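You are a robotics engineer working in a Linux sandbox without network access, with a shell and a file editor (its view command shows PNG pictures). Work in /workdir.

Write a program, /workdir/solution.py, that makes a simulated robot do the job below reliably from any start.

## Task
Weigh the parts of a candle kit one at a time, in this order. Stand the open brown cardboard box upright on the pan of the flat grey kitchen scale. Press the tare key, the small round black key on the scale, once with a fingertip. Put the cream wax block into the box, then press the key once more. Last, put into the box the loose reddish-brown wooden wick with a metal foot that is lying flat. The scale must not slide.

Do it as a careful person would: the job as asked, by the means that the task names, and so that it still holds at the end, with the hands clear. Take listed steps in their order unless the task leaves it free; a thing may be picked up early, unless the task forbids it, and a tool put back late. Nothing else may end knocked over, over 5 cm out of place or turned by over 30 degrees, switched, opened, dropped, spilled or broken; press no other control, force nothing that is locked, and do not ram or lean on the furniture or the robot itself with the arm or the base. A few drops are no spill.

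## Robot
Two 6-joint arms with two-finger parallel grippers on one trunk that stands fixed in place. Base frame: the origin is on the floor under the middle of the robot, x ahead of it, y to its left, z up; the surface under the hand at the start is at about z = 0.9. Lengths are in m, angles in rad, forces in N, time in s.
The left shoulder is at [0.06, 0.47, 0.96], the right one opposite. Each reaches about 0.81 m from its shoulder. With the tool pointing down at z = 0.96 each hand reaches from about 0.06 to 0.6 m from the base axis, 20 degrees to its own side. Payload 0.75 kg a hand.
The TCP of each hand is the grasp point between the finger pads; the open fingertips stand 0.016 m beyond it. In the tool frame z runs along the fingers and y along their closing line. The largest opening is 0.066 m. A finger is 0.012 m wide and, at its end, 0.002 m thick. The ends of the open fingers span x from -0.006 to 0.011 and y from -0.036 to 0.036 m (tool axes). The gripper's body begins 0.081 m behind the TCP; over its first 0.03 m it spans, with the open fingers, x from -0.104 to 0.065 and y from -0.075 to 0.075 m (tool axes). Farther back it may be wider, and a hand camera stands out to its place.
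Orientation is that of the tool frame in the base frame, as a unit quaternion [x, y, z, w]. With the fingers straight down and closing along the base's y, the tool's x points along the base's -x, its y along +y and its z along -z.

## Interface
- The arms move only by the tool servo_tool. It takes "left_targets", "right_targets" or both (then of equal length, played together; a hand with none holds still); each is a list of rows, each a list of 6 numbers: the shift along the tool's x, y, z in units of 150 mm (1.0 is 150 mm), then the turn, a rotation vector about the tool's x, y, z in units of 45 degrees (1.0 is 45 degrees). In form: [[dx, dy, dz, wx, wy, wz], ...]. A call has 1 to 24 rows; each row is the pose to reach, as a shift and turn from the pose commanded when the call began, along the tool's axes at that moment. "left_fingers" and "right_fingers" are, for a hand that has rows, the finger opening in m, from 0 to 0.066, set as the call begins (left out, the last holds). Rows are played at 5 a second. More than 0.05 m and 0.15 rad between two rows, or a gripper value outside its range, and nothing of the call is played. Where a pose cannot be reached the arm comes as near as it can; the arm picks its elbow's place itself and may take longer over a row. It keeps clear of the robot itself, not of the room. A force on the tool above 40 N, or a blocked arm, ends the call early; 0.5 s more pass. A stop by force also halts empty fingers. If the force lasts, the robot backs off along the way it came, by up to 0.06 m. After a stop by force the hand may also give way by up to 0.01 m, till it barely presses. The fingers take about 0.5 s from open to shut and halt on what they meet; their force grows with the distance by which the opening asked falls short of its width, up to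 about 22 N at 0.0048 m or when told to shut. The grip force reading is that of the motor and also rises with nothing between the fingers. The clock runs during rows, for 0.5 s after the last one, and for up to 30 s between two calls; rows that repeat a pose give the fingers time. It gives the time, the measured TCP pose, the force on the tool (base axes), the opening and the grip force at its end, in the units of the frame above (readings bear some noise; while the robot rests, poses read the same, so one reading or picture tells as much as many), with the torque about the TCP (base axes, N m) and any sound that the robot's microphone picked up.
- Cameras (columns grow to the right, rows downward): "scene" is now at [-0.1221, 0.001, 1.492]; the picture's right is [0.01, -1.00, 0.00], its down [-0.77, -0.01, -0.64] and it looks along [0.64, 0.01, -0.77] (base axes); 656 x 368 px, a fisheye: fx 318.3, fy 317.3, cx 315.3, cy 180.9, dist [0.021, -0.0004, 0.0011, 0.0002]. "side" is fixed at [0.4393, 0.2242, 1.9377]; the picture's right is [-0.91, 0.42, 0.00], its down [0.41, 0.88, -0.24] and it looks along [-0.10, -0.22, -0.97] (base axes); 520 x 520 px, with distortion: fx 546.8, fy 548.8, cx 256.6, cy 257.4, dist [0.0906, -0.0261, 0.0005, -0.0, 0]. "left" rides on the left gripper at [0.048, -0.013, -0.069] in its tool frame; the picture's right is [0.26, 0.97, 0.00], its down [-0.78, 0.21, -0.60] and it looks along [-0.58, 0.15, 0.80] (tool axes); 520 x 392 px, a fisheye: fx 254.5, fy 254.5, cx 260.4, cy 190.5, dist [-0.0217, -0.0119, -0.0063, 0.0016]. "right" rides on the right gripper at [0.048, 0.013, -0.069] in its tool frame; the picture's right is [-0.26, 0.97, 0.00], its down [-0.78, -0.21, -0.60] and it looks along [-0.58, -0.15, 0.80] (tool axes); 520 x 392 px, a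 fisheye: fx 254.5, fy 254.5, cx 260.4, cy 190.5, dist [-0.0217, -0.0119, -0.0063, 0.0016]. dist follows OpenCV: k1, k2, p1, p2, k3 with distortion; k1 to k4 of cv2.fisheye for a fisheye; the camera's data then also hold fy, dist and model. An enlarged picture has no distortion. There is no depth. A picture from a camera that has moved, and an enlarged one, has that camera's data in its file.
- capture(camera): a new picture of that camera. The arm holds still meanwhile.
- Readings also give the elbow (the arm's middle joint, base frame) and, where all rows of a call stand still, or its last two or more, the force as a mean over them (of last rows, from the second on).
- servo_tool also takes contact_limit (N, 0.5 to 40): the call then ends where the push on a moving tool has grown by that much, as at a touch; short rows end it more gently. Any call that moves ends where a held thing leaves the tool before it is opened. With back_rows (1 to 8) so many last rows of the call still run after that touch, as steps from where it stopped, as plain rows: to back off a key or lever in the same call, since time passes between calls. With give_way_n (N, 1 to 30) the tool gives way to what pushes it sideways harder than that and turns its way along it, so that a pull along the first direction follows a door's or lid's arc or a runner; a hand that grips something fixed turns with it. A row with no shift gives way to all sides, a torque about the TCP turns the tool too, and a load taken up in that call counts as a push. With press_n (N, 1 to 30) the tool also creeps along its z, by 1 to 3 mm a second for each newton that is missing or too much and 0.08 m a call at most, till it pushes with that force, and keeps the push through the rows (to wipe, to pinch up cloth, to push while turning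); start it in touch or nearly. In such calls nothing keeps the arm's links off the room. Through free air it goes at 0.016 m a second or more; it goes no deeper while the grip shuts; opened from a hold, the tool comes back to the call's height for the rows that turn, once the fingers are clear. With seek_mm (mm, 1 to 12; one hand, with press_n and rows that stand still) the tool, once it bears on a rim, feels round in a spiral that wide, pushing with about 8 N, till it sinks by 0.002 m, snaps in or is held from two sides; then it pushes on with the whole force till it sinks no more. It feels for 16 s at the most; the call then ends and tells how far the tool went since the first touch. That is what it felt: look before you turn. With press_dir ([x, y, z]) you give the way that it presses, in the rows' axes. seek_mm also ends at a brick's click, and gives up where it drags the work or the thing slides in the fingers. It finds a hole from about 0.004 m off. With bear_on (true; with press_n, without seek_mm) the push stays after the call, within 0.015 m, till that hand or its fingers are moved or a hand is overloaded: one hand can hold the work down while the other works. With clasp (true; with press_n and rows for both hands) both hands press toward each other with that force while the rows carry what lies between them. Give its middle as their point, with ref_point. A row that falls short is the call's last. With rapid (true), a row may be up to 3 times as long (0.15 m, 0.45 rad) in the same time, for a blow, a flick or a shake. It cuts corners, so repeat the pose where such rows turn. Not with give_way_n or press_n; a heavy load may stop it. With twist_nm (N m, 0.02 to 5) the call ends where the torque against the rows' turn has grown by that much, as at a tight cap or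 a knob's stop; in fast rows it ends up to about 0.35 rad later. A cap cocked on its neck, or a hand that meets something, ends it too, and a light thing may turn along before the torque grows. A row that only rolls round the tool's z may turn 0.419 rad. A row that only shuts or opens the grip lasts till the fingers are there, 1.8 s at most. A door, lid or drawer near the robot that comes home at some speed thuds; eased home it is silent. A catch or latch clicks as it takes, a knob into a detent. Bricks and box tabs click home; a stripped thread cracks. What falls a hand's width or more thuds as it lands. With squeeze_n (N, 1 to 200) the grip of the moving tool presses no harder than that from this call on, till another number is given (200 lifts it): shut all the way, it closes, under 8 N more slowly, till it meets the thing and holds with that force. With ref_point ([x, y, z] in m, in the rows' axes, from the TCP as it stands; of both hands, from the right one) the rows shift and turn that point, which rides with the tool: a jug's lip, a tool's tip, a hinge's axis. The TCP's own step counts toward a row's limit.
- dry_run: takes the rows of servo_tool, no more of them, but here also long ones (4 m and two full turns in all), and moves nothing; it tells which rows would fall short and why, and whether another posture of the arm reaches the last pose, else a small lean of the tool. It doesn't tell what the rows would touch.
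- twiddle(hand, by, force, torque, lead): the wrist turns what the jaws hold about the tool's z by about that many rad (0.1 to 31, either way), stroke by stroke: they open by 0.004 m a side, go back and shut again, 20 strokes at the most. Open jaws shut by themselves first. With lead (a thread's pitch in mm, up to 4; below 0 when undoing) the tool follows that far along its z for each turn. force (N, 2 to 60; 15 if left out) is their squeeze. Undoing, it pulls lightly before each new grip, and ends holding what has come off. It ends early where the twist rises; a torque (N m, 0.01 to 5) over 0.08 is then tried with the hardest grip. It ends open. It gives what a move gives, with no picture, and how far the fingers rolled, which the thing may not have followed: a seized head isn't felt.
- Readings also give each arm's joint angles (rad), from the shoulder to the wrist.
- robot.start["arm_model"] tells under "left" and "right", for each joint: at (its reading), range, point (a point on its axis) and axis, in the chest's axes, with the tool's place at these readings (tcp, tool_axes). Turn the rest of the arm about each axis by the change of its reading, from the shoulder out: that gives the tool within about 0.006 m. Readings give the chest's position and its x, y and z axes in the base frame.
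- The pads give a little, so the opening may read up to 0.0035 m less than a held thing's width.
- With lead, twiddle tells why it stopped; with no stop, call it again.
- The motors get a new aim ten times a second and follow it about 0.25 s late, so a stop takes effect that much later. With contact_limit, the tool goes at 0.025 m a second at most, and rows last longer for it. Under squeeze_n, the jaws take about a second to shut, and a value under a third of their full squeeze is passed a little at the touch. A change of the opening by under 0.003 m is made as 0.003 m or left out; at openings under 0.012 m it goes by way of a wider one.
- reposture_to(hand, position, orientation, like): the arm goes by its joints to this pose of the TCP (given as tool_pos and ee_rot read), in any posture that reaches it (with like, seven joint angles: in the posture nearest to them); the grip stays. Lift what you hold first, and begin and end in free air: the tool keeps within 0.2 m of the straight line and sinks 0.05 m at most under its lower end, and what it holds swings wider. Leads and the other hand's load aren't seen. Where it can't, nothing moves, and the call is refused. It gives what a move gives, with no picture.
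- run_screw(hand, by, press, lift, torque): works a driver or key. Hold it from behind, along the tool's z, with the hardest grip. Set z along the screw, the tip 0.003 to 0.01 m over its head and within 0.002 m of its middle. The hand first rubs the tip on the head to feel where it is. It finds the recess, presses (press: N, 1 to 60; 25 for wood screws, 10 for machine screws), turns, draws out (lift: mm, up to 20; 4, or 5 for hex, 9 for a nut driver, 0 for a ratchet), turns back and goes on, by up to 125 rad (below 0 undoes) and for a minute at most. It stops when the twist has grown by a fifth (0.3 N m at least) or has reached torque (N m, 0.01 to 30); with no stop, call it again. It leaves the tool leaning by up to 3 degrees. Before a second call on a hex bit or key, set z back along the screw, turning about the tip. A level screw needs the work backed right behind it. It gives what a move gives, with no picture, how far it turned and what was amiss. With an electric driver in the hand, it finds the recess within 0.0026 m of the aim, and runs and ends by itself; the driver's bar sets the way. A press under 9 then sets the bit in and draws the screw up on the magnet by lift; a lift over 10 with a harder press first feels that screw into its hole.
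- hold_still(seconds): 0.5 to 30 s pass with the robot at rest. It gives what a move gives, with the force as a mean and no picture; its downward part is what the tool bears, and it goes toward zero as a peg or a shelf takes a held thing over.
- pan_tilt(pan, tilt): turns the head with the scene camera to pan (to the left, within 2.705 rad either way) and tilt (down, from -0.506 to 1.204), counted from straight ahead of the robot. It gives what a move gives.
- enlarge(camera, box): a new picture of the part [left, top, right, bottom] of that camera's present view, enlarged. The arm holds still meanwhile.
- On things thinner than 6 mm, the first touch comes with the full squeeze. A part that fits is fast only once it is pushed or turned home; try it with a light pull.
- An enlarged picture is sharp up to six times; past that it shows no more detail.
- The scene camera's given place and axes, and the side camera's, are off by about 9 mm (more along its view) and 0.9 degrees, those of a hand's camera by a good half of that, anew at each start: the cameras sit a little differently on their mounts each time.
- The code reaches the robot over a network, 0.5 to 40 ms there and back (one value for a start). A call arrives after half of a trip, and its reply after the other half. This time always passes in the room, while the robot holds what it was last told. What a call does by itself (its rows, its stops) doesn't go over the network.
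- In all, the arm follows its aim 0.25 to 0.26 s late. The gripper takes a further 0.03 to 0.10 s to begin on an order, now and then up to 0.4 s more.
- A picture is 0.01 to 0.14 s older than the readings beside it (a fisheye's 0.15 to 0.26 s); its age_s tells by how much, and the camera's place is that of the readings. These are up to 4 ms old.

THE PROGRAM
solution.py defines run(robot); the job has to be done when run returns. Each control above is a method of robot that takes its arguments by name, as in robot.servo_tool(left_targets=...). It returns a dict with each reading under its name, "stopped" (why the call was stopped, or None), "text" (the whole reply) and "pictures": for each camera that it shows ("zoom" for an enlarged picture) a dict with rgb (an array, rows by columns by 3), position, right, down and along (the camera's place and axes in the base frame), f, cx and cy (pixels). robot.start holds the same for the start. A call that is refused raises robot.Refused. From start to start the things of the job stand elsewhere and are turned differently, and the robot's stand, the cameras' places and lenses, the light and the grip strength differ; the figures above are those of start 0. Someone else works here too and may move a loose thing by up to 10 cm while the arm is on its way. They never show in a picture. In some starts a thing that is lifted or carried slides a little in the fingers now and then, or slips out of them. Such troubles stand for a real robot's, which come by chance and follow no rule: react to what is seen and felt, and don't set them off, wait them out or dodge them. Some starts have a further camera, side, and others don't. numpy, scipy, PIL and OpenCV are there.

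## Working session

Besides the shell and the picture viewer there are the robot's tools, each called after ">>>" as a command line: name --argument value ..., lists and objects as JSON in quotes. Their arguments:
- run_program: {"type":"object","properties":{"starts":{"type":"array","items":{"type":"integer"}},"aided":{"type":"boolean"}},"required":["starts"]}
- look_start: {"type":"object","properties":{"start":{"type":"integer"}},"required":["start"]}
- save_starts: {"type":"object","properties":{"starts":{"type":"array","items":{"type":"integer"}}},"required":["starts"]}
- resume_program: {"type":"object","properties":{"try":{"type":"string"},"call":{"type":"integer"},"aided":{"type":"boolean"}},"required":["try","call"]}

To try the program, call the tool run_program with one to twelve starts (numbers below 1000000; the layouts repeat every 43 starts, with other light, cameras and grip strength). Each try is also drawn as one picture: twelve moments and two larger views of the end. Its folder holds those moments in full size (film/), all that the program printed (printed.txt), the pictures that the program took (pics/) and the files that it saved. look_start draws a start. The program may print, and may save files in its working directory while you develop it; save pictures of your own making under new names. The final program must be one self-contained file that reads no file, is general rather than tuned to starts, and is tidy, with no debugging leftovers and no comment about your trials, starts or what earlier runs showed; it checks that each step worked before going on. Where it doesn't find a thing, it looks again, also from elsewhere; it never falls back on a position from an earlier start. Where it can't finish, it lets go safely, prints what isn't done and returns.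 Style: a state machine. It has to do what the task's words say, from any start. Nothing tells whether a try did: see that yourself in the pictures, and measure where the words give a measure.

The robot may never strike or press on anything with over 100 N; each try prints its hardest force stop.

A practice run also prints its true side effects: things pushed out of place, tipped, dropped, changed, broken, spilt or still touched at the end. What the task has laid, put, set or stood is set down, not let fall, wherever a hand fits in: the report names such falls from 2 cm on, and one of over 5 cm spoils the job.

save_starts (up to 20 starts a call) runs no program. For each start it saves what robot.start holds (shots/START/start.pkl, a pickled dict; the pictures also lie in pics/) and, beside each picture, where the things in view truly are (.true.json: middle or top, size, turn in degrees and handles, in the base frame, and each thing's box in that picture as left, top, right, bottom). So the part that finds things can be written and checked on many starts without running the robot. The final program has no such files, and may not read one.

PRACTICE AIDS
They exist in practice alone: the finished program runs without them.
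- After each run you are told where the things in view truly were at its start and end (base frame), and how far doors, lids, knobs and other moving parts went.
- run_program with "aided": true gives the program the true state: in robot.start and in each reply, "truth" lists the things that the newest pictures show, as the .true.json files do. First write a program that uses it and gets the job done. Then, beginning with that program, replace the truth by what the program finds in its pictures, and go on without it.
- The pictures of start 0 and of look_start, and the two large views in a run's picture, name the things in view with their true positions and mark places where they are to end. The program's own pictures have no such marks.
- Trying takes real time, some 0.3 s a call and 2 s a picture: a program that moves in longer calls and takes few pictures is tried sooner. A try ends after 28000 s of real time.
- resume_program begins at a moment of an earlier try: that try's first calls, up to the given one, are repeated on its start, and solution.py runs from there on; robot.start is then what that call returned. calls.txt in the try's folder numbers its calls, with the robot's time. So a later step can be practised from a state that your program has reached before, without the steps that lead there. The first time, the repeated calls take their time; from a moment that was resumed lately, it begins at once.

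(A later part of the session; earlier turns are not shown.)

```bash
cd /workdir; cat dev/p7_job.py
```

```text
# ---------------------------------------------------------------- the job

class State(Enum):
    SURVEY = auto()
    NEXT_STEP = auto()
    SEARCH = auto()
    APPROACH = auto()
    DRAG = auto()
    GRASP = auto()
    CARRY = auto()
    SET_DOWN = auto()
    CHECK_PLACE = auto()
    AIM_AT_KEY = auto()
    PRESS_KEY = auto()
    RECOVER = auto()
    FINISH = auto()
    GIVE_UP = auto()
    END = auto()


class Job:
    """The state machine. Each state is the method of its name, which returns the next state or raises a Setback."""
    STEPS = [("box", "stand the box on the pan"), ("key", "tare the box"), ("wax", "put the wax into the box"),
             ("key", "tare the wax"), ("wick", "put the wick into the box")]
    LOOKOUTS = [(0.45, -0.25), (0.45, 0.0), (0.45, 0.25), (0.45, -0.5)]
    FAST, SLOW, MOST_VISITS = 0.035, 0.008, 8

    def __init__(self, robot):
        self.robot = robot
        self.arms = {side: Arm(robot, side) for side in ("left", "right")}
        self.map = Map(self.arms)
        self.steps, self.doubts, self.visits = list(self.STEPS), [], Counter()
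        self.eyes = self.clutter = None
        self.arm = self.arms["right"]
        self.plan = None        # the plan being carried out
        self.pickup = None      # the plan by which the held thing was taken
        self.stroke = None      # the stroke that the hand is in, while it is among things

    def run(self):
        state = State.SURVEY
        while state is not State.END:
            self.visits[state, len(self.steps)] += state is not State.NEXT_STEP
            if self.visits[state, len(self.steps)] > self.MOST_VISITS:
                state = State.GIVE_UP
            trace("==", state.name, self.steps[:1] and self.name)  # DEBUG
            try:
                state = getattr(self, state.name.lower())()
            except Exception as setback:
                print(f"Setback in {state.name}: {setback}")
                trace("SETBACK", setback, "" if isinstance(setback, Setback) else __import__("traceback").format_exc())  # DEBUG
                state = State.END if state is State.GIVE_UP else State.RECOVER

    # -- what is known

    @property
    def name(self):
        """The thing that the present step is about."""
        return self.steps[0][0]

    def held(self):
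        return next((name for name in self.map.anchors if self.map.holders[name]), None)

    def fits_grip(self, name):
        return -0.005 < self.arm.opening - self.map.shapes[name].width < 0.005

    def box_on_pan(self):
        foot = apply(inv(self.map.pose("scale")) @ self.map.pose("box"), corners([BOX_SIDE, BOX_SIDE, 0])) - PAN_MIDDLE
        trace("  box on pan", (PAN_SIZE / 2 - np.abs(foot[:, :2]).max(0)) * 1000, np.abs(foot[:, 2]).max() * 1000)  # DEBUG
        return (np.abs(foot) < [*(PAN_SIZE / 2 + 0.004), 0.006]).all()

    def step_done(self):
        print(f"Done: {self.steps.pop(0)[1]}")
        for arm in self.arms.values():
            arm.clicked, arm.shunned = False, []
        return State.NEXT_STEP

    def redo_box(self):
        """Takes up the first step again. What lies in the box goes with it, off the map."""
        for name in {"wax", "wick"} - {name for name, _ in self.steps}:
            self.map.forget(name)
        self.steps.insert(0, self.STEPS[0])
        return State.NEXT_STEP

    # -- planning

    def planner(self, arm=None):
        return Planner(self.map, self.clutter, arm or self.arm)

    def best(self, make):
        """The cheaper of the two arms' plans."""
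        plans = sorted((make(self.planner(arm)) for arm in self.arms.values()), key=lambda plan: plan.cost)
        plans = [plan.improved(self.planner(plan.arm)) for plan in plans if plan.cost < 1.5 * plans[0].cost + 1]
        return min(plans, key=lambda plan: plan.cost)

    def choose_move(self, name):
        """One grip for the whole way or, where that is too hard, a move to a place that allows a better grip."""
        plan = self.best(lambda planner: planner.plan_move(name))
        if plan.cost > HARD:
            onward = self.best(lambda planner: planner.plan_onward(name))
            trace("  direct", describe(plan), "onward", round(onward.cost, 1))  # DEBUG
            if onward.cost + 4 < plan.cost:
                relay = self.best(lambda planner: planner.plan_move(name, onward))
                plan = relay if max(onward.cost, relay.cost) + 3 < plan.cost else plan
        if plan.cost > RISKY and name != "box" and self.visits[State.DRAG, len(self.steps)] < 3:
            drag = self.best(lambda planner: planner.plan_drag(name))
            trace("  else", describe(plan), "drag", round(drag.cost, 1))  # DEBUG
            plan = drag if drag.cost + 3 < plan.cost else plan
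        return plan

    def begin(self, plan):
        """Takes up a plan, with the other arm out of the way."""
        trace("  plan", describe(plan))  # DEBUG
        if plan.cost > IMPOSSIBLE:
            raise Setback(f"there is no safe way to {self.steps[0][1]}")
        if plan.arm is not self.arm:
            self.park(self.arm)
        self.plan, self.arm = plan, plan.arm

    def refine(self):
        self.plan = self.plan.refined(self.planner())
        trace("  refined", describe(self.plan))  # DEBUG
        if self.plan.cost > IMPOSSIBLE:
            raise Setback(f"the planned way to {self.steps[0][1]} is no longer safe")
        return self.plan

    # -- moving

    def travel(self, pose, back=0.0):
        """Takes the tool round the things to a pose, or to a place so far behind it."""
        name, planner = self.held(), self.planner()
        load = apply(self.map.anchored(name), self.map.shapes[name].points) if name else np.zeros((0, 3))
        goal = planner.raised(pose @ shift(z=-back), 0.0) if back else self.map.angles_for(self.arm.side, pose)
        self.arm.follow(planner.route(goal, load), self.FAST)

    def glide(self, pose, pace=SLOW, relax=True):
        """Takes the tool to a pose in a straight line. Returns the shift by which it misses it."""
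        start = self.map.tool(self.arm.side)
        change = difference(pose, start)
        line = nudged(start, np.linspace(0, 1, 2 + int(norm(change[:3]) / 0.012))[1:, None] * change)
        self.arm.follow(self.map.angles_for(self.arm.side, line), pace, relax)
        trace("  glide", round(norm(change[:3]) * 1000), "miss", (self.map.tool(self.arm.side) - pose)[:3, 3] * 1000, self.arm.reply[self.arm.side + "_wrist_force"])  # DEBUG
        return (self.map.tool(self.arm.side) - pose)[:3, 3]

    def enter(self, stroke, *shares):
        """Goes along a stroke from stop to stop, for as long as nothing is in the way."""
        self.stroke = stroke
        for share in shares:
            miss = self.glide(stroke.at(share))
            if norm(miss) > (0.003 if share == 0 else 0.008):
                miss = self.glide(stroke.at(share))
            overshoot = over(-miss @ unit(stroke.out))
            if norm(miss + overshoot * unit(stroke.out)) > 0.013:
                raise Setback(f"something is in the way of the {self.arm.side} hand")

    def withdraw(self):
        if self.stroke:
            self.glide(self.stroke.at(1))
        self.stroke = None

    def park(self, arm):
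        """Takes an empty hand up and aside, out of the head's sight of the bench."""
        angles = arm.chain.inverse(shift(0.25, math.copysign(0.5, arm.chain.shoulder[1]), 1.2) @ DOWN)
        if norm(angles - arm.angles) > 0.1:
            arm.follow(self.planner(arm).route(angles, np.zeros((0, 3))) if self.clutter else [angles], self.FAST)

    def hover(self, name):
        """Brings the fingers, shut, to the start of a planned touch. Returns whether a thing stays in its place meanwhile."""
        self.travel(self.plan.press.at(1), 0.06)
        if self.eyes.track(self.arm, name) > 0.008:
            return False
        self.arm.grip(0.0)
        self.travel(self.refine().press.at(1))
        return self.eyes.track(self.arm, name) < 0.008

    def look_down(self, spot):
        """A hand camera's picture from above a spot on the bench."""
        self.begin(self.best(lambda planner: planner.plan_look(np.array([*spot, TABLE + 0.03]))))
        self.travel(self.plan.look)
        view = self.eyes.capture(self.arm.side)
        self.eyes.register(view)
        return view

    # -- checking

    def check_guide(self, name):
        if name not in self.eyes.guides:
            raise Setback(f"the {self.arm.side} hand's camera does not make out the {name}")

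    def check_held(self):
        """Makes sure that the thing is in the hand, and that what it is bound for has stayed in its place."""
        name, goal = self.name, "scale" if self.name == "box" else "box"
        nearly_shut, before = self.arm.opening < 0.006, self.map.pose(goal)
        if name == "wick" and nearly_shut:
            self.map.shapes[name] = SHAPES[name][1]     # it may have flipped and be held by its faces
        seen = self.eyes.track_held(self.arm, name)
        trace("  held", seen, self.arm.opening)  # DEBUG
        if not self.fits_grip(name) or (nearly_shut and not seen):
            self.map.forget(name)
            raise Setback(f"the {name} is not in the hand")
        goal_seen = goal in self.eyes.guides or self.eyes.watch(goal)
        trace("  goal", goal_seen)  # DEBUG
        if goal == "box" and not self.pickup.onward and not (self.box_on_pan() and (goal_seen or self.arm.shunned)):
            self.pickup.onward = self.pickup
            raise Setback(f"the box is not seen on the pan, so the {name} is put aside")
        if norm((self.map.pose(goal) - before)[:3, 3]) > 0.01:
            raise Setback(f"the {goal} has been moved")

    # -- states

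    def survey(self):
        for arm in self.arms.values():
            self.park(arm)
        self.eyes = Eyes(self.robot, self.map)
        view = self.eyes.bench_view()
        for name in SHAPES:
            self.eyes.find(name, view)
        self.clutter = Clutter(view, self.map.camera(view), self.map.things().values())
        return State.NEXT_STEP

    def missing(self):
        """The first of the things that the present step needs and the map lacks."""
        return next((name for name in ("scale", "box", self.name) if name in SHAPES and name not in self.map.anchors), None)

    def next_step(self):
        if not self.steps:
            return State.FINISH
        if self.missing():
            return State.SEARCH
        if self.name != "box" and not self.box_on_pan():
            return self.redo_box()
        if self.name == "box" and self.box_on_pan():
            return self.step_done()
        return State.AIM_AT_KEY if self.name == "key" else State.APPROACH

    def search(self):
        """Looks for a thing from the head, then from the hands: into the box and all over the bench."""
        name, eyes, tool = self.missing(), self.eyes, self.map.tool(self.arm.side)
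        self.arm.follow([self.planner().raised(tool, over(TABLE + 0.16 - tool[2, 3]))], self.FAST)
        self.park(self.arm)

        def views():
            yield eyes.bench_view()
            if name in ("wax", "wick"):
                yield self.look_down(self.map.pose("box")[:2, 3])
            for spot in self.LOOKOUTS:
                yield eyes.bench_view(spot, (0.45, 0.45))
            for spot in self.LOOKOUTS:
                yield self.look_down(spot)

        for view in views():
            if name in ("wax", "wick") and view.camera != "scene" and eyes.in_box(view, name):
                eyes.find(name, view)
                return self.step_done()
            if eyes.find(name, view) or (name != "scale" and eyes.find(name, view, eyes.ASKEW)):
                if name in ("wax", "wick") and self.clutter.lookup(self.clutter.heights, self.map.pose(name)[:3, 3]):
                    self.map.loosen(name, eyes.ASKEW)
                return State.NEXT_STEP
        raise Setback(f"the {name} is nowhere to be seen")

    def approach(self):
        self.begin(self.choose_move(self.name))
        if hasattr(self.plan, "pull"):
            return State.DRAG
        self.travel(self.plan.take.at(1), 0.07)
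        self.arm.grip(self.planner().take_opening(self.name))
        if self.eyes.track(self.arm, self.name) > 0.02:
            return State.APPROACH
        self.check_guide(self.name)
        return State.GRASP

    def drag(self):
        name, arm = self.name, self.arm
        if not self.hover(name):
            return State.APPROACH
        self.check_guide(name)
        self.enter(self.refine().press, 0)
        way = moved(self.plan.contact, np.linspace(0, 1, 10)[:, None] * self.plan.pull - [0, 0, 0.01])
        arm.follow(self.map.angles_for(arm.side, way), self.SLOW)
        self.stroke = Stroke(moved(self.stroke.pose, self.plan.pull), self.stroke.out)
        self.withdraw()
        self.map.forget(name)
        return State.NEXT_STEP

    def grasp(self):
        name, arm = self.name, self.arm
        self.travel(self.refine().take.at(1))
        if self.eyes.track(arm, name) > 0.015:
            return State.APPROACH
        self.check_guide(name)
        self.enter(self.refine().take, 1, 0.55, 0.2, 0)
        arm.grip(0.0)
        trace("  width", arm.opening, arm.reply[arm.side + "_gripper_force"])  # DEBUG
        if not self.fits_grip(name):
            arm.grip(self.planner().take_opening(name))
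            self.map.forget(name)
            raise Setback(f"the fingers missed the {name}")
        self.pickup = self.plan
        in_hand = Thing(self.map.shapes[name], inv(self.map.tool(arm.side)) @ self.map.pose(name))
        self.map.place(name, in_hand, sigmas(2, 3), arm.side)
        self.withdraw()
        return State.CARRY

    def carry(self):
        self.check_held()
        self.begin(self.planner().plan_put(self.name, self.pickup.onward))
        self.travel(self.plan.put.at(1), 0.012)
        self.check_held()
        return State.SET_DOWN

    def set_down(self):
        name = self.name
        self.enter(self.refine().put, 1, 0.75)
        self.check_held()
        self.enter(self.refine().put, 0.5, 0.27, 0.1, 0)
        self.eyes.capture(self.arm.side)  # DEBUG
        self.arm.grip(self.planner().release_opening(name))
        play = 0.3 if name == "box" or self.pickup.onward else 2.0
        self.map.place(name, Thing(self.map.shapes[name], self.plan.rest), sigmas([6, 6, play], [play, play, 8]))
        self.withdraw()
        return State.CHECK_PLACE

    def check_place(self):
        name, eyes = self.name, self.eyes
        if name == "box" or self.pickup.onward:
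            eyes.track(self.arm, name)
            return State.NEXT_STEP
        self.map.loosen("box", sigmas([1.5, 1.5, 0], [0, 0, 1]))
        views = [eyes.close_up("box"), eyes.capture(self.arm.side)]
        self.map.observe(views[0], "box")
        self.map.observe(views[0], name)
        eyes.register(views[1])
        if not any([eyes.in_box(view, name) for view in views]) or eyes.display_zero("scene"):
            self.map.forget(name)
            raise Setback(f"the {name} is not seen in the box")
        return self.step_done()

    def aim_at_key(self):
        self.begin(self.best(Planner.plan_press))
        if not self.hover("box"):
            return State.NEXT_STEP
        self.enter(self.refine().press, 0.25)
        self.eyes.register(self.eyes.capture(self.arm.side), "scale")
        self.check_guide("scale" if len(self.arm.shunned) < 2 else "box")
        self.eyes.display_zero(self.arm.side)  # DEBUG
        return State.PRESS_KEY

    def press_key(self):
        arm = self.arm
        if norm(self.glide(self.refine().press.pose)[:2]) > 0.003:
            self.glide(self.plan.press.pose)
        if not arm.clicked:
            pressed = moved(self.plan.contact, np.arange(0.003, 0.0151, 0.002)[:, None] * [0, 0, -1])
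            self.glide(pressed[0], relax=False)
            arm.push(self.map.angles_for(arm.side, pressed))
        trace("  pushed", arm.clicked, (self.map.tool(arm.side) - self.plan.contact)[:3, 3] * 1000, arm.reply[arm.side + "_wrist_force"], arm.opening)  # DEBUG
        self.eyes.capture(arm.side)  # DEBUG
        self.glide(self.stroke.at(0), self.FAST)
        self.enter(self.stroke, 0.25)
        zero = self.eyes.display_zero(arm.side)
        self.withdraw()
        if zero is None:
            self.park(arm)
            zero = self.eyes.display_zero("scene")
        if not (arm.clicked or zero):
            raise Setback("the key did not answer")
        if zero is False:
            self.doubts.append(f"{self.steps[0][1]}: the key clicked, but the display does not read 0")
        return self.step_done()

    def recover(self):
        """Backs out of the things, then goes on with what the hand holds or looks afresh."""
        if not self.clutter:
            return State.SURVEY
        self.arm.shunned.append(self.map.tool(self.arm.side))
        self.withdraw()
        if self.held():
            return State.CARRY
        self.map.distrust(self.arm.side)
        if self.steps and self.name == "key" and self.arm.clicked:
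            return self.step_done()
        return State.NEXT_STEP

    def finish(self):
        self.park(self.arm)
        if not self.eyes.watch("box"):
            self.doubts.append("the box is not seen on the pan at the end")
        elif not self.box_on_pan():
            return self.redo_box()
        for doubt in self.doubts:
            print(f"In doubt: {doubt}")
        return State.END

    def give_up(self):
        """Puts what the hand holds back where it was taken, clears the bench and tells what is left."""
        name = self.held()
        if name:
            with suppress(Setback, self.robot.Refused):
                self.withdraw()
                self.travel(self.pickup.take.at(1))
                self.enter(self.pickup.take, 0)
            with suppress(Setback, self.robot.Refused):
                self.arm.grip(self.planner().take_opening(name))
        with suppress(Setback, self.robot.Refused):
            self.withdraw()
            self.park(self.arm)
        for _, words in self.steps:
            print(f"Not done: {words}")
        return State.END


def run(robot):
    robot = spy(robot)  # DEBUG
    Job(robot).run()
```

```bash
cd /workdir; cat dev/p4_planner.py
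```

```text
# ---------------------------------------------------------------- planning

EASY, HARD, RISKY, IMPOSSIBLE = 4.5, 11.0, 18.0, 45.0     # costs of plans


def search(cost, ranges, start=None, thorough=False):
    """Differential evolution on islands around the best of many random draws, or around a start."""
    rng = np.random.default_rng(0)
    low, high = np.array(ranges, float).T
    if start is None:
        stages = ((60, 30), (16, 50), (4, 120)) if thorough else ((24, 14), (8, 20), (2, 40))
        draws = rng.uniform(low, high, (stages[0][0] // 5, 1000, len(low)))
        order = np.argsort(np.concatenate([cost(batch.T) for batch in draws]))
        seeds, spread = np.concatenate(draws)[order[:stages[0][0]]], 0.1
    else:
        seeds, spread, stages = np.array([start]), 0.025, ((1, 40),)
    size = 18 if start is None else 36
    flocks = np.clip(seeds[:, None] + spread * (high - low) * rng.normal(size=(len(seeds), size, len(low))), low, high)
    flocks[:, 0] = seeds

    def rate(members):
        return cost(members.reshape(-1, len(low)).T).reshape(members.shape[:2])

    scores = rate(flocks)
    for islands, generations in stages:
        kept = np.argsort(scores.min(1))[:islands]
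        flocks, scores, rows = flocks[kept], scores[kept], np.arange(islands)[:, None]
        for _ in range(generations):
            leaders = flocks[rows, np.argsort(scores, 1)[:, rng.integers(0, 4, size)]]
            one, other = (flocks[rows, rng.integers(0, size, (islands, size))] for _ in range(2))
            trials = flocks + rng.uniform(0.4, 1.0, (islands, size, 1)) * (leaders - flocks + one - other)
            trials = np.clip(np.where(rng.random(flocks.shape) < 0.85, trials, flocks), low, high)
            results = rate(trials)
            flocks, scores = np.where((results < scores)[..., None], trials, flocks), np.minimum(results, scores)
    return flocks[np.unravel_index(scores.argmin(), scores.shape)]


def tightness(gap, wanted, least):
    """The cost of a gap: none from the wanted width on, and steep below the least."""
    return 4 * np.minimum(over(wanted - gap) / (wanted - least), 1) ** 2 + 4000 * over(least - gap)


class Stroke:
    """A working pose of the tool, and the straight way out of it."""

    def __init__(self, pose, out):
        self.pose, self.out = pose, out

    def at(self, share):
        return moved(self.pose, self.out * share)

    def along(self, *shares):
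        return np.stack([self.at(share) for share in shares])


def way_out(poses, lean, rise):
    """A shift that gains so much height and keeps between the fingers of the tool, leaning from the steepest way."""
    closing = poses[..., :3, 1]
    steepest = unit([0, 0, 1] - closing * closing[..., 2:])
    direction = steepest + np.tan(lean)[..., None] * np.cross(closing, steepest)
    return direction * (rise / np.maximum(direction[..., 2], 0.3))[..., None]


class Plan:
    """The best parameters for build(planner, parameters), which gives a cost and the plan's parts by name."""

    def __init__(self, planner, build, ranges, start=None, thorough=False):
        self.arm, self.build, self.ranges = planner.arm, build, ranges
        self.parameters = search(lambda p: build(planner, p)[0], ranges, start, thorough)
        self.cost, parts = build(planner, self.parameters)
        self.__dict__.update(parts)

    def refined(self, planner):
        """The same plan, fitted to what is known by now."""
        return Plan(planner, self.build, self.ranges, self.parameters)

    def improved(self, planner):
        """This plan or, unless it is easy, a better one from a long search."""
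        if self.cost < EASY:
            return self
        return min(self, Plan(planner, self.build, self.ranges, thorough=True), key=lambda plan: plan.cost)


class Planner:
    """Finds strokes and routes for one arm among the things on the map."""
    # Which way round (and which wall), the fingertips' place along the thing and their depth below its top,
    # tilt, bank and skew of the tool, lean of the way out.
    GRIPS = {"box": [(0, 7.99), (-0.045, 0.045), (0.026, 0.026), (-1.0, 1.0), (0, 0), (0, 0), (-0.8, 0.8)],
             "wax": [(0, 1.99), (-0.024, 0.024), (0.01, 0.018), (-1.0, 1.0), (-0.35, 0.35), (-0.35, 0.35), (-0.8, 0.8)],
             "wick": [(0, 1.99), (-0.05, -0.005), (0, 0), (-0.9, 0.9), (0, 0), (0, 0), (-0.8, 0.8)]}
    # Place, height over what lies below, yaw, slope and bank of the thing, lean of the way out.
    RELEASES = {"box": [(-0.004, 0.004), (-0.004, 0.004), (0, 0), (0, 3.99), (-0.1, 0.1), (-0.1, 0.1), (-0.8, 0.8)],
                "wax": [(-0.03, 0.03), (-0.03, 0.03), (0, 0.03), (-3.6, 3.6), (-1.0, 1.0), (-0.5, 0.5), (-0.8, 0.8)],
                "wick": [(-0.02, 0.02), (-0.02, 0.02), (0, 0.04), (-3.6, 3.6), (-0.7, 0.7), (-0.8, 0.8), (-0.8, 0.8)]}
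    SPOTS = [(0.28, 0.62), (-0.55, 0.4), (0, 0), (-3.6, 3.6), (-0.15, 0.15), (-0.15, 0.15), (-0.8, 0.8)]
    # Azimuth, tilt and roll of the tool, azimuth and lean of the way out.
    TOUCHES = [(-2, 2), (0, 1.15), (-3.1, 3.1), (-2, 2), (0, 1.0)]

    def __init__(self, world, clutter, arm):
        self.map, self.clutter, self.arm, self.things = world, clutter, arm, world.things()

    def others(self, *names):
        return [thing for name, thing in self.things.items() if name not in names]

    def bearing(self, position):
        return math.atan2(*(position - self.arm.chain.shoulder)[1::-1])

    def effort(self, poses):
        """The cost of poses (stacked along the first axis) for nearing the ends of the arm's reach, or a shunned pose."""
        chain, side = self.arm.chain, self.arm.side
        angles = self.map.angles_for(side, poses)
        spare = chain.spare_reach(self.map.uncorrected(side, poses)).min(0)
        beyond = (over(angles - chain.HIGH) + over(chain.LOW - angles)).sum(-1).max(0)
        likeness = sum(np.exp(-((poses[0] - pose) ** 2 * [3, 3, 3, 15]).sum((-2, -1))) for pose in self.arm.shunned)
        return (1.5 * np.minimum(over(0.034 - spare) / 0.025, 1) ** 2 + 5000 * over(0.009 - spare) + 400 * beyond
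                + 100 * (np.ptp(angles[..., 5], axis=0) > 3) + 0.03 * angles[0][..., 5] ** 2 + 3 * likeness)

    def crowding(self, poses, opening, things, wanted):
        """The cost of poses (stacked along the first axis) for bringing the hand near the things or the bench."""
        body, fingers = self.arm.body, finger_points(opening)
        solids = [Thing(SHAPES["box"][0], thing.pose) if thing.shape is PIT else thing for thing in things]
        allowance = 0.003 if any(thing.shape is PIT for thing in things) else -0.001
        gap = np.minimum(clearance(poses, fingers, things), clearance(poses, body, solids) + allowance).min(0)
        return tightness(gap, wanted, 0.002) + tightness(lowest(poses[0], body) - TABLE, 0.03, 0.014)

    def intrusion(self, poses, opening):
        """The cost of poses for bringing the hand where other things may stand."""
        depth = self.clutter.depth(poses, np.r_[self.arm.body[::3], finger_points(opening + 0.01)[::5]])
        return 5 * np.tanh(depth / 0.05)

    # -- taking

    def take_opening(self, name):
        return min(OPEN, self.map.shapes[name].width + (0.036 if name == "box" else 0.024))

    def release_opening(self, name):
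        return self.map.shapes[name].width + {"box": 0.024, "wax": 0.005, "wick": 0.008}[name]

    def grasp(self, name, pose, p):
        """A grip on a thing at rest: its cost as such, its stroke, and the tool's pose in the held thing's frame."""
        way, along, depth, tilt, bank, skew, lean = p
        shape, fingers = self.map.shapes[name], finger_points(self.take_opening(name))
        hand = (turn("z", skew) @ turn("x", bank) @ turn("y", tilt) @ turn("z", np.floor(way) * math.pi)
                @ DOWN @ shift(*-FINGERTIP))
        cost = (tilt / 0.8) ** 2 + (bank / 0.12) ** 2 + (skew / 0.12) ** 2 + 0.6 * lean ** 2
        grip = shift(along, 0, shape.points[:, 2].max() - depth) @ hand
        if name == "box":
            cost += tightness(clearance(grip, fingers, [Thing(PIT, np.eye(4))]), 0.012, 0.005) + (along / 0.028) ** 2
            grip = turn("z", np.floor(way / 2) * math.pi / 2) @ shift(y=(BOX_SIDE - BOX_WALL) / 2) @ grip
            cost += tightness(clearance(grip, self.arm.body, [Thing(shape, np.eye(4))]), 0.015, 0.005)
        else:
            sunk = lowest(pose, shape.points) - lowest(pose @ grip, fingers)
            if name == "wax":
                cost += (along / 0.018) ** 2 + ((0.018 - depth) / 0.007) ** 2
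                cost += 1000 * over(np.abs(along), shape.points[:, 0].max() - 0.011)
                grip = shift(z=over(sunk + 0.004)) @ grip
                cost += 1500 * over(grip[..., 2, :3] @ FINGERTIP + grip[..., 2, 3] + np.abs(grip[..., 2, 1]) * shape.width / 2,
                                    shape.points[:, 2].max() - 0.009)
            else:
                cost += ((along + 0.04) / 0.025) ** 2
                grip = shift(z=sunk) @ grip
        tool = pose @ grip
        cost += tightness(lowest(tool, self.arm.body) - TABLE, 0.03, 0.014)
        return cost, Stroke(tool, way_out(tool, lean, 0.055 if name == "box" else 0.05)), grip

    def take(self, name, pose, p):
        """As grasp, with the cost of getting there."""
        cost, stroke, grip = self.grasp(name, pose, p)
        poses, opening = stroke.along(0, 0.4, 1), self.take_opening(name)
        cost += self.effort(poses[::2]) + self.crowding(poses, opening, self.others(name), 0.009)
        cost += self.intrusion(stroke.pose, opening)
        lifted = moved(pose, 0.3 * stroke.out)
        cost += tightness(clearance(lifted, self.map.shapes[name].points, self.others(name)), 0.005, 0.0)
        return cost, stroke, grip

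    # -- putting

    def release(self, name, grip, thing, clear, lean, obstacles):
        """The cost and stroke of letting a thing go at a pose, having come down from where it clears a height."""
        points, tool = self.map.shapes[name].points, thing @ grip
        stroke = Stroke(tool, way_out(tool, lean, np.maximum(clear - lowest(thing, points), 0.04)))
        poses = stroke.along(0, 0.2, 0.45, 0.7, 1)
        cost = self.effort(poses[::4]) + self.crowding(poses[:4], self.release_opening(name), obstacles, 0.009)
        return cost + 0.6 * lean ** 2, stroke

    def lying(self, name, floor, p):
        """A thing's pose over a floor (a pose), and the pose in which it would come to rest there."""
        x, y, gap, yaw, slope, bank = p[:6]
        shape = self.map.shapes[name]
        attitude = turn("z", yaw) @ turn("y", slope) @ turn("x", bank) @ make_pose(shape.rest[:3, :3], 0)
        return (floor @ shift(x, y, gap - lowest(attitude, shape.points)) @ attitude,
                floor @ shift(x, y) @ turn("z", yaw) @ shape.rest)

    def box_goal(self):
        """Where the box is to stand: squarely on the pan, a little away from the key."""
        return self.things["scale"].pose @ shift(*PAN_MIDDLE) @ shift(-0.002, 0.002)

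    def put_on_pan(self, grip, p):
        x, y, gap, quarter, slope, bank, lean = p
        thing, rest = self.lying("box", self.box_goal(), (x, y, gap, np.floor(quarter) * math.pi / 2, slope, bank))
        cost, stroke = self.release("box", grip, thing, TABLE + SCALE_SIZE[2] + 0.04, lean, self.others("box"))
        cost += (x * x + y * y) / 0.003 ** 2 + (slope ** 2 + bank ** 2) / 0.04 ** 2
        return cost + self.intrusion(stroke.pose, 0.02), dict(put=stroke, rest=rest)

    def put_in_box(self, name, grip, p):
        x, y, gap, yaw, slope, bank, lean = p
        box, points = Thing(PIT, self.things["box"].pose), self.map.shapes[name].points
        thing, rest = self.lying(name, box.pose @ shift(z=BOX_WALL), p)
        obstacles = [box]
        if name == "wick":
            flat = SHAPES["wax"][0]
            wax = self.things.get("wax", Thing(flat, box.pose @ shift(z=BOX_WALL) @ flat.rest))
            obstacles.append(wax)
            top, placed = highest(wax.pose, wax.shape.points), apply(thing, points)
            beside = wax.shape.distance(apply(inv(wax.pose), placed * [1, 1, 0] + [0, 0, wax.pose[2, 3]]))
            lift = (over(top + gap[..., None] - placed[..., 2]) * np.clip(1.5 - beside / 0.006, 0, 1)).max(-1)
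            carried = np.clip(0.4 - beside[..., np.abs(points[:, 0] + 0.03) < 0.012].min(-1) / 0.02, 0, 1)
            thing = moved(thing, lift[..., None] * [0, 0, 1])
            rest = moved(rest, (carried * (top - rest[..., 2, 3]))[..., None] * [0, 0, 1])
        body = apply(inv(box.pose) @ thing @ grip, self.arm.body)
        outside = over(np.abs(body[..., :2]).max(-1), BOX_SIDE / 2 + 0.004)
        thing = moved(thing, over(BOX_HEIGHT + 0.003 - body[..., 2] - 4 * outside).max(-1)[..., None] * [0, 0, 1])
        fall = thing[..., 2, 3] - rest[..., 2, 3]
        cost, stroke = self.release(name, grip, thing, box.pose[2, 3] + BOX_HEIGHT + 0.015, lean, obstacles)
        way = stroke.along(0, 0.25, 0.5, 0.75) @ inv(grip)
        cost += tightness(clearance(way, points, [box]).min(0), 0.009, 0.002)
        cost += 2 * (fall / 0.02) ** 2 + 500 * over(fall, 0.016) + 3000 * over(fall, 0.036)
        cost += (x * x + y * y) / 0.03 ** 2 + (bank / 0.5) ** 2 + 0.5 * (slope / 0.7) ** 2
        return cost, dict(put=stroke, rest=rest, fall=fall)

    def put(self, name, grip, p):
        return self.put_on_pan(grip, p) if name == "box" else self.put_in_box(name, grip, p)

    def put_aside(self, name, grip, p, second_arm, second_grip):
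        """A place on the bare bench from which another grip can take the thing on."""
        points = self.map.shapes[name].points
        thing, rest = self.lying(name, shift(z=TABLE), p)
        cost, stroke = self.release(name, grip, thing, TABLE + 0.05, p[6], self.others(name))
        cost += tightness(clearance(rest, points, self.others(name)), 0.05, 0.02) + (p[4] ** 2 + p[5] ** 2) / 0.08 ** 2
        cost += tightness(self.clutter.lookup(self.clutter.room, apply(rest, points)).min(-1), 0.06, 0.03)
        cost += self.intrusion(stroke.pose, self.release_opening(name))
        second_grip = [np.broadcast_to(value, cost.shape) for value in second_grip]
        return cost + Planner(self.map, self.clutter, second_arm).take(name, rest, second_grip)[0], dict(put=stroke, rest=rest)

    # -- touching

    def touch(self, name, spot, p):
        """Shut fingers with their lowest corner on a spot of a thing: the cost, a stroke that ends above it, the pose."""
        azimuth, tilt, roll, way, lean = p
        point = apply(self.things[name].pose, spot)
        bearing = self.bearing(point)
        pose = leaning(bearing + azimuth, tilt, bearing + roll)
        ends = apply(pose, np.concatenate([finger_corners(0.0, side, [FINGERTIP[2]]) for side in (-1, 1)]))
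        weights = np.exp(-(ends[..., 2:] - ends[..., 2:].min(-2, keepdims=True)) / 0.001)
        corner = (ends * weights).sum(-2) / weights.sum(-2)
        corner[..., 2] = ends[..., 2].min(-1)
        pose = moved(pose, point - corner)
        stroke = Stroke(moved(pose, [0, 0, 0.016]), 0.08 * slant(bearing + way, lean))
        poses = np.concatenate([moved(pose, [0, 0, -0.004])[None], stroke.along(0, 0.3, 0.6, 1)])
        cost = self.effort(poses) + self.crowding(poses, 0.0, self.others(name), 0.016)
        cost += tightness(clearance(pose, self.arm.body, [self.things[name]]), 0.02, 0.008)
        cost += self.intrusion(pose, 0.0) + self.hidden(stroke.at(0.25), point)
        return cost + (tilt / 0.7) ** 2 + 0.3 * lean ** 2, stroke, pose

    def hidden(self, poses, point):
        """The cost of a point being out of the hand camera's sight: off its picture, or behind fingers or box."""
        eyes = poses @ self.arm.camera
        seen = apply(inv(eyes), np.asarray(point)[None])[..., 0, :]
        right, down = np.arctan2(seen[..., 0], seen[..., 2]), np.arctan2(seen[..., 1], seen[..., 2])
        off = over(np.abs(right), 0.6) + over(-down, 0.58) + over(down, -0.26)
        line = np.linspace(eyes[..., :3, 3], np.broadcast_to(point, eyes.shape[:-2] + (3,)), 20)[:-1]
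        box = self.things["box"]
        blocked = over(0.006 - box.shape.distance(apply(inv(box.pose), line)).min(0))
        return np.minimum(10 * off + 300 * blocked, 3.0)

    # -- whole plans

    def destination(self, name, onward):
        """How to rate a release, and its ranges: at the thing's goal, or aside for an onward plan."""
        if onward is None:
            return lambda planner, grip, p: planner.put(name, grip, p), self.RELEASES[name]
        return lambda planner, grip, p: planner.put_aside(name, grip, p, onward.arm, onward.parameters[:7]), self.SPOTS

    def plan_move(self, name, onward=None):
        """One grip that takes a thing from where it lies to its destination."""
        put, ranges = self.destination(name, onward)

        def build(planner, p):
            cost, stroke, grip = planner.take(name, planner.things[name].pose, p[:7])
            more, parts = put(planner, grip, p[7:])
            return cost + more, dict(parts, take=stroke, onward=onward)

        return Plan(self, build, self.GRIPS[name] + ranges)

    def plan_onward(self, name):
        """The best grip for bringing a thing to its goal, if the thing could lie anywhere."""
        def build(planner, p):
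            cost, _, grip = planner.grasp(name, shift(z=TABLE) @ planner.map.shapes[name].rest, p[:7])
            more, parts = planner.put(name, grip, p[7:])
            return cost + more, parts

        return Plan(self, build, self.GRIPS[name] + self.RELEASES[name])

    def plan_put(self, name, onward):
        """The release of a thing as it now sits in the hand."""
        put, ranges = self.destination(name, onward)
        return Plan(self, lambda planner, p: put(planner, inv(planner.map.anchored(name)), p), ranges)

    def plan_press(self):
        def build(planner, p):
            cost, stroke, contact = planner.touch("scale", KEY_TOP, p)
            return cost, dict(press=stroke, contact=contact)

        return Plan(self, build, self.TOUCHES)

    def plan_drag(self, name):
        """A fingertip on top of a thing that is hard to grip, to draw it to where that is easier."""
        def build(planner, p):
            (shape, pose), others, outline = planner.things[name], planner.others(name), planner.map.shapes[name].outlines[0]
            cost, stroke, contact = planner.touch(name, [0, 0, outline.points[:, 2].max() + outline.rounding], p[:5])
            pull = p[5, ..., None] * slant(p[6], 0 * p[6] + math.pi / 2)
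            tools, places = (np.stack([moved(start, share * pull) for share in (0.3, 0.65, 1)]) for start in (contact, pose))
            cost += planner.effort(tools) + planner.crowding(tools, 0.0, others, 0.016) + (p[5] / 0.07) ** 2
            cost += tightness(clearance(places, shape.points, others).min(0), 0.025, 0.008)
            cost += tightness(planner.clutter.lookup(planner.clutter.room, apply(places[-1], shape.points)).min(-1), 0.03, 0)
            cost += planner.take(name, places[-1], p[7:])[0]
            return cost, dict(press=stroke, contact=contact, pull=pull, rest=places[-1])

        return Plan(self, build, self.TOUCHES + [(0.04, 0.14), (-1.9, 1.9)] + self.GRIPS[name])

    def plan_look(self, point):
        """A tool pose from which the hand camera looks down on a point, past the fingertips."""
        def build(planner, p):
            azimuth, tilt, roll, distance = p
            bearing = planner.bearing(point)
            eye = shift(*point) @ leaning(bearing + azimuth, tilt, bearing + roll) @ shift(z=-distance) @ turn("x", -0.2)
            pose = eye @ inv(planner.arm.camera)
            cost = planner.effort(pose[None]) + planner.crowding(pose[None], OPEN, planner.others(), 0.04)
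            return cost + 3 * planner.intrusion(pose, OPEN) + (tilt / 0.3) ** 2 + (distance / 0.1 - 2.8) ** 2, dict(look=pose)

        return Plan(self, build, [(-2, 2), (0, 0.9), (-3.6, 3.6), (0.22, 0.34)])

    # -- routes

    def raised(self, pose, rise, pull=0.0):
        """The joint angles for a pose that is lifted, and drawn in by pull or as far as the reach demands."""
        inward = slant(self.bearing(pose[:3, 3]), math.pi / 2)
        poses = moved(pose, [0, 0, rise] + np.arange(pull, 0.3, 0.005)[:, None] * inward)
        spare = self.arm.chain.spare_reach(self.map.uncorrected(self.arm.side, poses))
        angles = self.map.angles_for(self.arm.side, poses[np.argmax(spare > 0.018)])
        return np.clip(angles, self.arm.chain.LOW, self.arm.chain.HIGH)

    def route(self, goal, load):
        """Joint angles to pass on the way to the goal's, so that the hand and its load (points) keep clear."""
        side, points = self.arm.side, np.r_[self.arm.body[::2], finger_points(self.arm.opening)[::3], load]
        detours = [[angles] + [self.raised(self.map.tool(side, angles), rise, pull)
                               for rise in (0.03, 0.07, 0.12) for pull in (0.0, 0.08)] for angles in (self.arm.angles, goal)]
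        routes = np.array([[self.arm.angles, first, second, goal] for first in detours[0] for second in detours[1]])
        legs = [np.linspace(routes[:, k], routes[:, k + 1], count) for k, count in enumerate((5, 24, 5))]
        poses = self.map.tool(side, np.concatenate(legs))
        steps = norm(np.diff(poses[..., :3, 3], axis=0), axis=-1) + 0.1 * norm(np.diff(poses[..., :3, 0], axis=0), axis=-1)
        gap = np.minimum(clearance(poses, points, self.others()), lowest(poses, points) - TABLE)
        risk = (over(0.035 - gap) / 0.012) ** 3 + 4 * np.tanh(self.clutter.depth(poses, points) / 0.04)
        return routes[(steps * (1 + (risk[1:] + risk[:-1]))).sum(0).argmin(), 1:]
```

```bash
cd /workdir; cat dev/p1_geometry.py dev/p5_arm.py
```

```text
"""Weigh a candle kit: box on the scale, tare, wax into the box, tare, wick into the box.

The job is a state machine (class Job). Below it are
  - a map that holds the things' poses and the errors of the cameras and arms, fitted to outlines in pictures,
  - a planner that searches for hand poses that are in reach and clear of the things,
  - a driver that plays joint paths and makes up for the joints' friction.
Poses are 4 x 4 matrices, or stacks of them; lengths are in m and angles in rad.
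"""
import math
from collections import Counter, namedtuple
from contextlib import suppress
from enum import Enum, auto

import cv2
import numpy as np
from numpy.linalg import inv, norm
from scipy.ndimage import binary_fill_holes, map_coordinates
from scipy.spatial.transform import Rotation

# ---------------------------------------------------------------- sizes of the things and of the hand

TABLE = 0.9
BOX_SIDE, BOX_HEIGHT, BOX_WALL = 0.125, 0.09, 0.0025
SCALE_SIZE = np.array([0.17, 0.22, 0.018])
PAN_MIDDLE, PAN_SIZE = np.array([0.0, 0.018, 0.018]), np.array([0.146, 0.14])
KEY_TOP, KEY_RADIUS = np.array([0.055, -0.086, 0.021]), 0.009
DISPLAY_MIDDLE, DISPLAY_SIZE = np.array([0.0, -0.086, 0.018]), np.array([0.06, 0.024])
WAX_SIZE, WAX_ROUNDING = np.array([0.07, 0.05, 0.028]), 0.0045
WICK_LENGTH, WICK_WIDTH, WICK_THICKNESS = 0.127, 0.0143, 0.001
FOOT_SIZE, FOOT_MIDDLE = np.array([0.002, 0.019, 0.015]), np.array([-0.0625, 0.0, 0.0])

OPEN = 0.066
FINGERTIP = np.array([0.0036, 0.0, 0.016])
# Cross-sections of a finger: z, then its span in x, then its span in y counted from the pad.
FINGER_SECTIONS = np.array([[16, -1.3, 8.6, 0, 1.65], [-15, -12.1, 14.8, 2.9, 15.1], [-27, -18.5, 19.5, 4, 21],
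                            [-37, -23, 23.5, 5, 25], [-48, -28, 27, 6, 26.5], [-57, -21, 22, 6, 26.5],
                            [-72, -21, 21, 6, 26.5]]) / 1000


# ---------------------------------------------------------------- geometry

def shift(x=0.0, y=0.0, z=0.0):
    x, y, z = np.broadcast_arrays(x, y, z)
    pose = np.tile(np.eye(4), x.shape + (1, 1))
    pose[..., 0, 3], pose[..., 1, 3], pose[..., 2, 3] = x, y, z
    return pose


def turn(axis, angle):
    angle = np.asarray(angle, float)
    i, j = {"x": (1, 2), "y": (2, 0), "z": (0, 1)}[axis]
    pose = np.tile(np.eye(4), angle.shape + (1, 1))
    pose[..., i, i] = pose[..., j, j] = np.cos(angle)
    pose[..., j, i], pose[..., i, j] = np.sin(angle), -np.sin(angle)
    return pose


def make_pose(rotation, position):
    pose = np.eye(4)
    pose[:3, :3], pose[:3, 3] = rotation, position
    return pose


def nudge(six):
    """The pose of a shift and a rotation vector."""
    six = np.array(six, float)
    pose = shift(six[..., 0], six[..., 1], six[..., 2])
    pose[..., :3, :3] = Rotation.from_rotvec(six[..., 3:]).as_matrix()
    return pose


def nudged(pose, six):
    """The pose shifted along, and turned on the spot about, its parent's axes."""
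    change = nudge(six)
    result = change @ pose
    result[..., :3, 3] = change[..., :3, 3] + pose[..., :3, 3]
    return result


def difference(pose, other):
    """What nudges the other pose onto this one."""
    return np.r_[pose[:3, 3] - other[:3, 3], Rotation.from_matrix(pose[:3, :3] @ other[:3, :3].T).as_rotvec()]


def six_of(pose):
    return np.r_[pose[:3, 3], Rotation.from_matrix(pose[:3, :3]).as_rotvec()]


def moved(pose, by):
    """The pose shifted along the base's axes."""
    by = np.asarray(by, float)
    return shift(by[..., 0], by[..., 1], by[..., 2]) @ pose


def apply(pose, points):
    return np.asarray(points) @ np.swapaxes(pose[..., :3, :3], -1, -2) + (
        pose[..., None, :3, 3] if pose.ndim > 2 else pose[:3, 3])


def unit(vectors):
    return vectors / (norm(vectors, axis=-1, keepdims=True) + 1e-12)


def over(value, limit=0.0):
    return np.maximum(value - limit, 0.0)


DOWN = turn("y", math.pi)


def leaning(azimuth, tilt, roll):
    """A tool that points down, leans out towards the azimuth, and has turned about the vertical by roll."""
    return turn("z", azimuth) @ turn("y", -tilt) @ turn("z", roll - azimuth) @ DOWN


def slant(azimuth, tilt):
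    """The upward direction that leans back from the azimuth by tilt."""
    return np.stack([-np.sin(tilt) * np.cos(azimuth), -np.sin(tilt) * np.sin(azimuth), np.cos(tilt)], -1)


def corners(size, middle=(0, 0, 0)):
    signs = np.array([[i, j, k] for i in (-1, 1) for j in (-1, 1) for k in (-1, 1)])
    return signs * np.asarray(size) / 2 + middle


def frame_points(size, middle=(0, 0, 0), spacing=0.008):
    """Points along the twelve edges of a cuboid."""
    ends = corners(size, middle)
    pairs = [(a, a | bit) for a in range(8) for bit in (1, 2, 4) if not a & bit]
    lines = [np.linspace(ends[a], ends[b], 2 + int(norm(ends[a] - ends[b]) / spacing)) for a, b in pairs]
    return np.unique(np.concatenate(lines).round(5), axis=0)


def finger_corners(opening, side, depths):
    x0, x1, y0, y1 = (np.interp(-np.asarray(depths), -FINGER_SECTIONS[:, 0], FINGER_SECTIONS[:, k]) for k in range(1, 5))
    return np.array([[x[n], side * (opening / 2 + y[n]), z] for n, z in enumerate(depths)
                     for x in (x0, x1) for y in (y0, y1)])


def finger_points(opening):
    return np.concatenate([finger_corners(opening, side, np.arange(0.016, -0.073, -0.008)) for side in (-1, 1)])


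def body_points(camera_side):
    """The rail, the hand camera with its stalk, the wrist and the bracket opposite the camera."""
    camera = np.array([0.053, 0.013 * camera_side, -0.082])
    bracket = shift(-0.088, 0, -0.117) @ turn("y", 0.42)
    return np.concatenate([
        frame_points([0.044, 0.152, 0.025], [0, 0, -0.0845]),
        camera + 0.013 * np.r_[np.eye(3), -np.eye(3), unit(corners([1, 1, 1]))],
        np.linspace([0.022, 0, -0.085], camera, 5),
        frame_points([0.064, 0.06, 0.1], [-0.007, 0, -0.15], 0.015),
        apply(bracket, frame_points([0.05, 0.048, 0.028], spacing=0.012)),
        np.linspace([-0.04, 0, -0.105], [-0.064, 0, -0.11], 4)])


def cuboid_distance(points, size, middle=(0, 0, 0)):
    x, y, z = (np.abs(points[..., k] - np.float32(middle[k])) - np.float32(size[k] / 2) for k in range(3))
    return np.sqrt(over(x) ** 2 + over(y) ** 2 + over(z) ** 2) + np.minimum(np.maximum(np.maximum(x, y), z), 0)


def pit_distance(points):
    """The distance to the box's walls for points that are to stay inside them or above the rim."""
    across = BOX_SIDE / 2 - BOX_WALL - np.maximum(np.abs(points[..., 0]), np.abs(points[..., 1]))
    up = points[..., 2] - BOX_HEIGHT
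    return np.sqrt(over(across) ** 2 + over(up) ** 2) + np.minimum(np.maximum(across, up), 0)


def behind_walls(eye, points):
    """Whether the box's walls hide points from an eye, all in the box's frame."""
    lines = points + np.linspace(0, 0.2, 60)[:, None, None] * unit(eye - points)
    inside = np.abs(lines[..., :2]).max(-1) < BOX_SIDE / 2
    before_eye = np.linspace(0, 0.2, 60)[1:, None] < norm(eye - points, axis=-1)
    return ((inside[1:] != inside[:-1]) & (lines[:-1, :, 2] < BOX_HEIGHT + 0.002) & before_eye).any(0)


def clearance(poses, points, things):
    """The least distance from points that ride on each pose to any of the things."""
    least = np.full(poses.shape[:-2], 1.0)
    for thing in things:
        local = apply((inv(thing.pose) @ poses).astype(np.float32), np.asarray(points, np.float32))
        least = np.minimum(least, thing.shape.distance(local).min(-1))
    return least


def lowest(poses, points):
    return (poses[..., 2, :3] @ points.T).min(-1) + poses[..., 2, 3]


def highest(poses, points):
    return (poses[..., 2, :3] @ points.T).max(-1) + poses[..., 2, 3]


class Kinematics:
    """One arm. Its angles: azimuth, upper arm from the vertical, elbow bend, forearm roll, wrist pitch, tool roll."""
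    LOW = np.array([-2.0, -1.2, 0.0, -1.9, 0.3, -2.85])
    HIGH = np.array([2.0, 1.37, 2.7, 1.9, 2.12, 2.85])

    def __init__(self, start, side):
        model = start["arm_model"][side]
        points = np.array(model["point"])
        self.shoulder = np.array(start["chest position"]) + points[1] @ np.array(start["chest axes"])
        self.upper, self.fore = norm(points[3] - points[1]), norm(points[5] - points[3])
        self.hand = norm(np.array(model["tcp"]) - points[5])

    def forward(self, q):
        q = np.moveaxis(np.asarray(q), -1, 0)
        return (shift(*self.shoulder) @ turn("z", q[0]) @ turn("y", q[1]) @ shift(z=self.upper) @ turn("y", q[2])
                @ shift(z=self.fore) @ turn("z", q[3]) @ turn("y", q[4]) @ turn("z", q[5]) @ shift(z=self.hand))

    def wrist(self, pose):
        return pose[..., :3, 3] - self.hand * pose[..., :3, 2] - self.shoulder

    def inverse(self, pose):
        wrist = self.wrist(pose)
        a, b = self.upper, self.fore
        azimuth = np.arctan2(wrist[..., 1], wrist[..., 0])
        bend = np.arccos(np.clip(((wrist ** 2).sum(-1) - a * a - b * b) / (2 * a * b), -1, 0.99))
        upper = (np.arctan2(np.hypot(wrist[..., 0], wrist[..., 1]), wrist[..., 2])
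                 - np.arctan2(b * np.sin(bend), a + b * np.cos(bend)))
        rest = turn("y", -upper - bend) @ turn("z", -azimuth) @ pose
        return np.stack([azimuth, upper, bend, np.arctan2(rest[..., 1, 2], rest[..., 0, 2]),
                         np.arccos(np.clip(rest[..., 2, 2], -1, 1)), np.arctan2(rest[..., 2, 1], -rest[..., 2, 0])], -1)

    def spare_reach(self, pose):
        return self.upper + self.fore - norm(self.wrist(pose), axis=-1)


# ---------------------------------------------------------------- moving

class Setback(Exception):
    """A step did not go as planned."""


class Arm:
    """Plays joint paths on one arm. Its joints lag their aims by their sag, and by friction against the way they turn."""
    SAG, SAG_PER_LEVER = np.array([0, -8, 2, 0, 1.5, 0]) / 1000, np.array([0, 40, 0, 50, 29, 0]) / 1000
    FRICTION, FRICTION_PER_LEVER = np.array([2.2, 6.5, 6, 1.8, 2.7, 2.9]) / 1000, np.array([0, 24, 0, 0, 0, 0]) / 1000
    ROW_UNITS, MOST_BIAS = np.repeat([0.15, math.pi / 4], 3), np.repeat([0.01, 0.02], 3)

    def __init__(self, robot, side):
        self.robot, self.side, self.chain = robot, side, Kinematics(robot.start, side)
        self.read(robot.start)
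        self.command, self.bias, self.clicked = self.pose, np.zeros(6), False
        self.shunned = []       # tool poses at which the present step has met a setback
        self.camera = inv(self.pose) @ View(robot.start["pictures"][side], side).nominal
        self.body = body_points(np.sign(self.camera[1, 3]))

    def read(self, reply):
        self.pose = make_pose(Rotation.from_quat(reply[f"{self.side}_ee_rot"]).as_matrix(), reply[f"{self.side}_tool_pos"])
        self.angles = self.chain.inverse(self.pose)
        self.opening, self.stopped = reply[f"{self.side}_grip_width"], reply.get("stopped")
        self.reply = reply  # DEBUG

    @property
    def aim(self):
        """The joint angles that the present command stands for."""
        return self.chain.inverse(nudged(self.command, self.bias))

    def lag(self, angles, ways):
        heights = (self.chain.forward(angles[..., None, :] + 1e-3 * np.eye(7, 6)) @ [0, 0, -0.1, 1])[..., 2]
        levers = (heights[..., 6:] - heights[..., :6]) / 1e-3
        return self.SAG + self.SAG_PER_LEVER * levers - ways * (self.FRICTION + self.FRICTION_PER_LEVER * np.abs(levers))

    def play(self, aims, **options):
        """One row for each aim."""
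        for first in range(0, len(aims), 24):
            poses = nudged(self.chain.forward(aims[first:first + 24]), -self.bias)
            rows = [(six_of(row) / self.ROW_UNITS).tolist() for row in inv(self.command) @ poses]
            reply = self.robot.servo_tool(**{f"{self.side}_targets": rows}, **options)
            self.read(reply)
            self.command = self.pose if self.stopped else poses[-1]
            self.clicked |= "click" in (reply.get("heard") or "")
            if self.stopped:
                raise Setback(f"the {self.side} arm was stopped ({self.stopped})")

    def grip(self, opening):
        self.play(np.tile(self.aim, (4, 1)), **{f"{self.side}_fingers": float(opening)})

    def push(self, path):
        """Steps the aim along a path of joint angles until a click is heard, and one step more."""
        for step in np.diff(path, axis=0):
            home = self.clicked
            with suppress(Setback):
                self.play(np.tile(self.aim + step, (2, 1)))
            if home:
                break

    def timed(self, aims, pace):
        """Aims along a line of aims, eased in and out, at most pace apart at the tool."""
        dense = np.concatenate([aims[:1]] + [np.linspace(a, b, 13)[1:] for a, b in zip(aims, aims[1:])])
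        poses = self.chain.forward(dense)
        steps = inv(poses[:-1]) @ poses[1:]
        turns = Rotation.from_matrix(steps[:, :3, :3]).magnitude()
        way = np.r_[0, np.cumsum(np.maximum(norm(steps[:, :3, 3], axis=1), 0.3 * turns) + 1e-9)]
        count = math.ceil(way[-1] / pace)
        speeds = np.minimum(np.minimum(np.arange(count + 3), np.arange(count + 3)[::-1]) + 0.5, 2.5) ** 1.5
        speeds = speeds if count > 2 else np.ones(count)
        marks = way[-1] * np.cumsum(speeds) / speeds.sum()
        return np.stack([np.interp(marks, way, column) for column in dense.T], 1)

    def lead(self, path, pace, relax):
        """Plays the aims that lead the readings along a path of joint angles, and learns from what they miss it by."""
        steps = np.diff(path, axis=0)
        ways = np.sign(steps) * (np.abs(steps) > 1e-4)
        legs = np.stack([path[:-1] - self.lag(path[:-1], ways), path[1:] - self.lag(path[1:], ways)], 1)[np.any(ways, 1)]
        if len(legs):
            aims = self.timed(np.vstack([self.aim, legs.reshape(-1, 6)]), pace)
            self.play(np.vstack([aims, aims[-1], aims[-1], path[-1] - self.lag(path[-1], 0) if relax else aims[-1]]))
            miss = difference(self.pose, self.chain.forward(path[-1]))
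            self.bias = np.clip(self.bias + 0.6 * miss, -self.MOST_BIAS, self.MOST_BIAS)

    def follow(self, path, pace, relax=True):
        """Goes along a path. Friction alone can trip the force stop of a stretched arm, which goes on while it gains."""
        stalls = 0
        while True:
            path = np.vstack([self.angles, path])
            try:
                return self.lead(path, pace, relax)
            except Setback:
                off, lengths = norm(path - self.angles, axis=1), norm(np.diff(path, axis=0), axis=1)
                leg = np.argmin(off[:-1] + off[1:] - lengths)
                stalls += lengths[:leg + 1].sum() - off[leg + 1] < 0.008
                if "force" not in self.stopped or self.angles[2] > 1.0 or stalls > 3:
                    raise
                path = path[leg + 1:]
```

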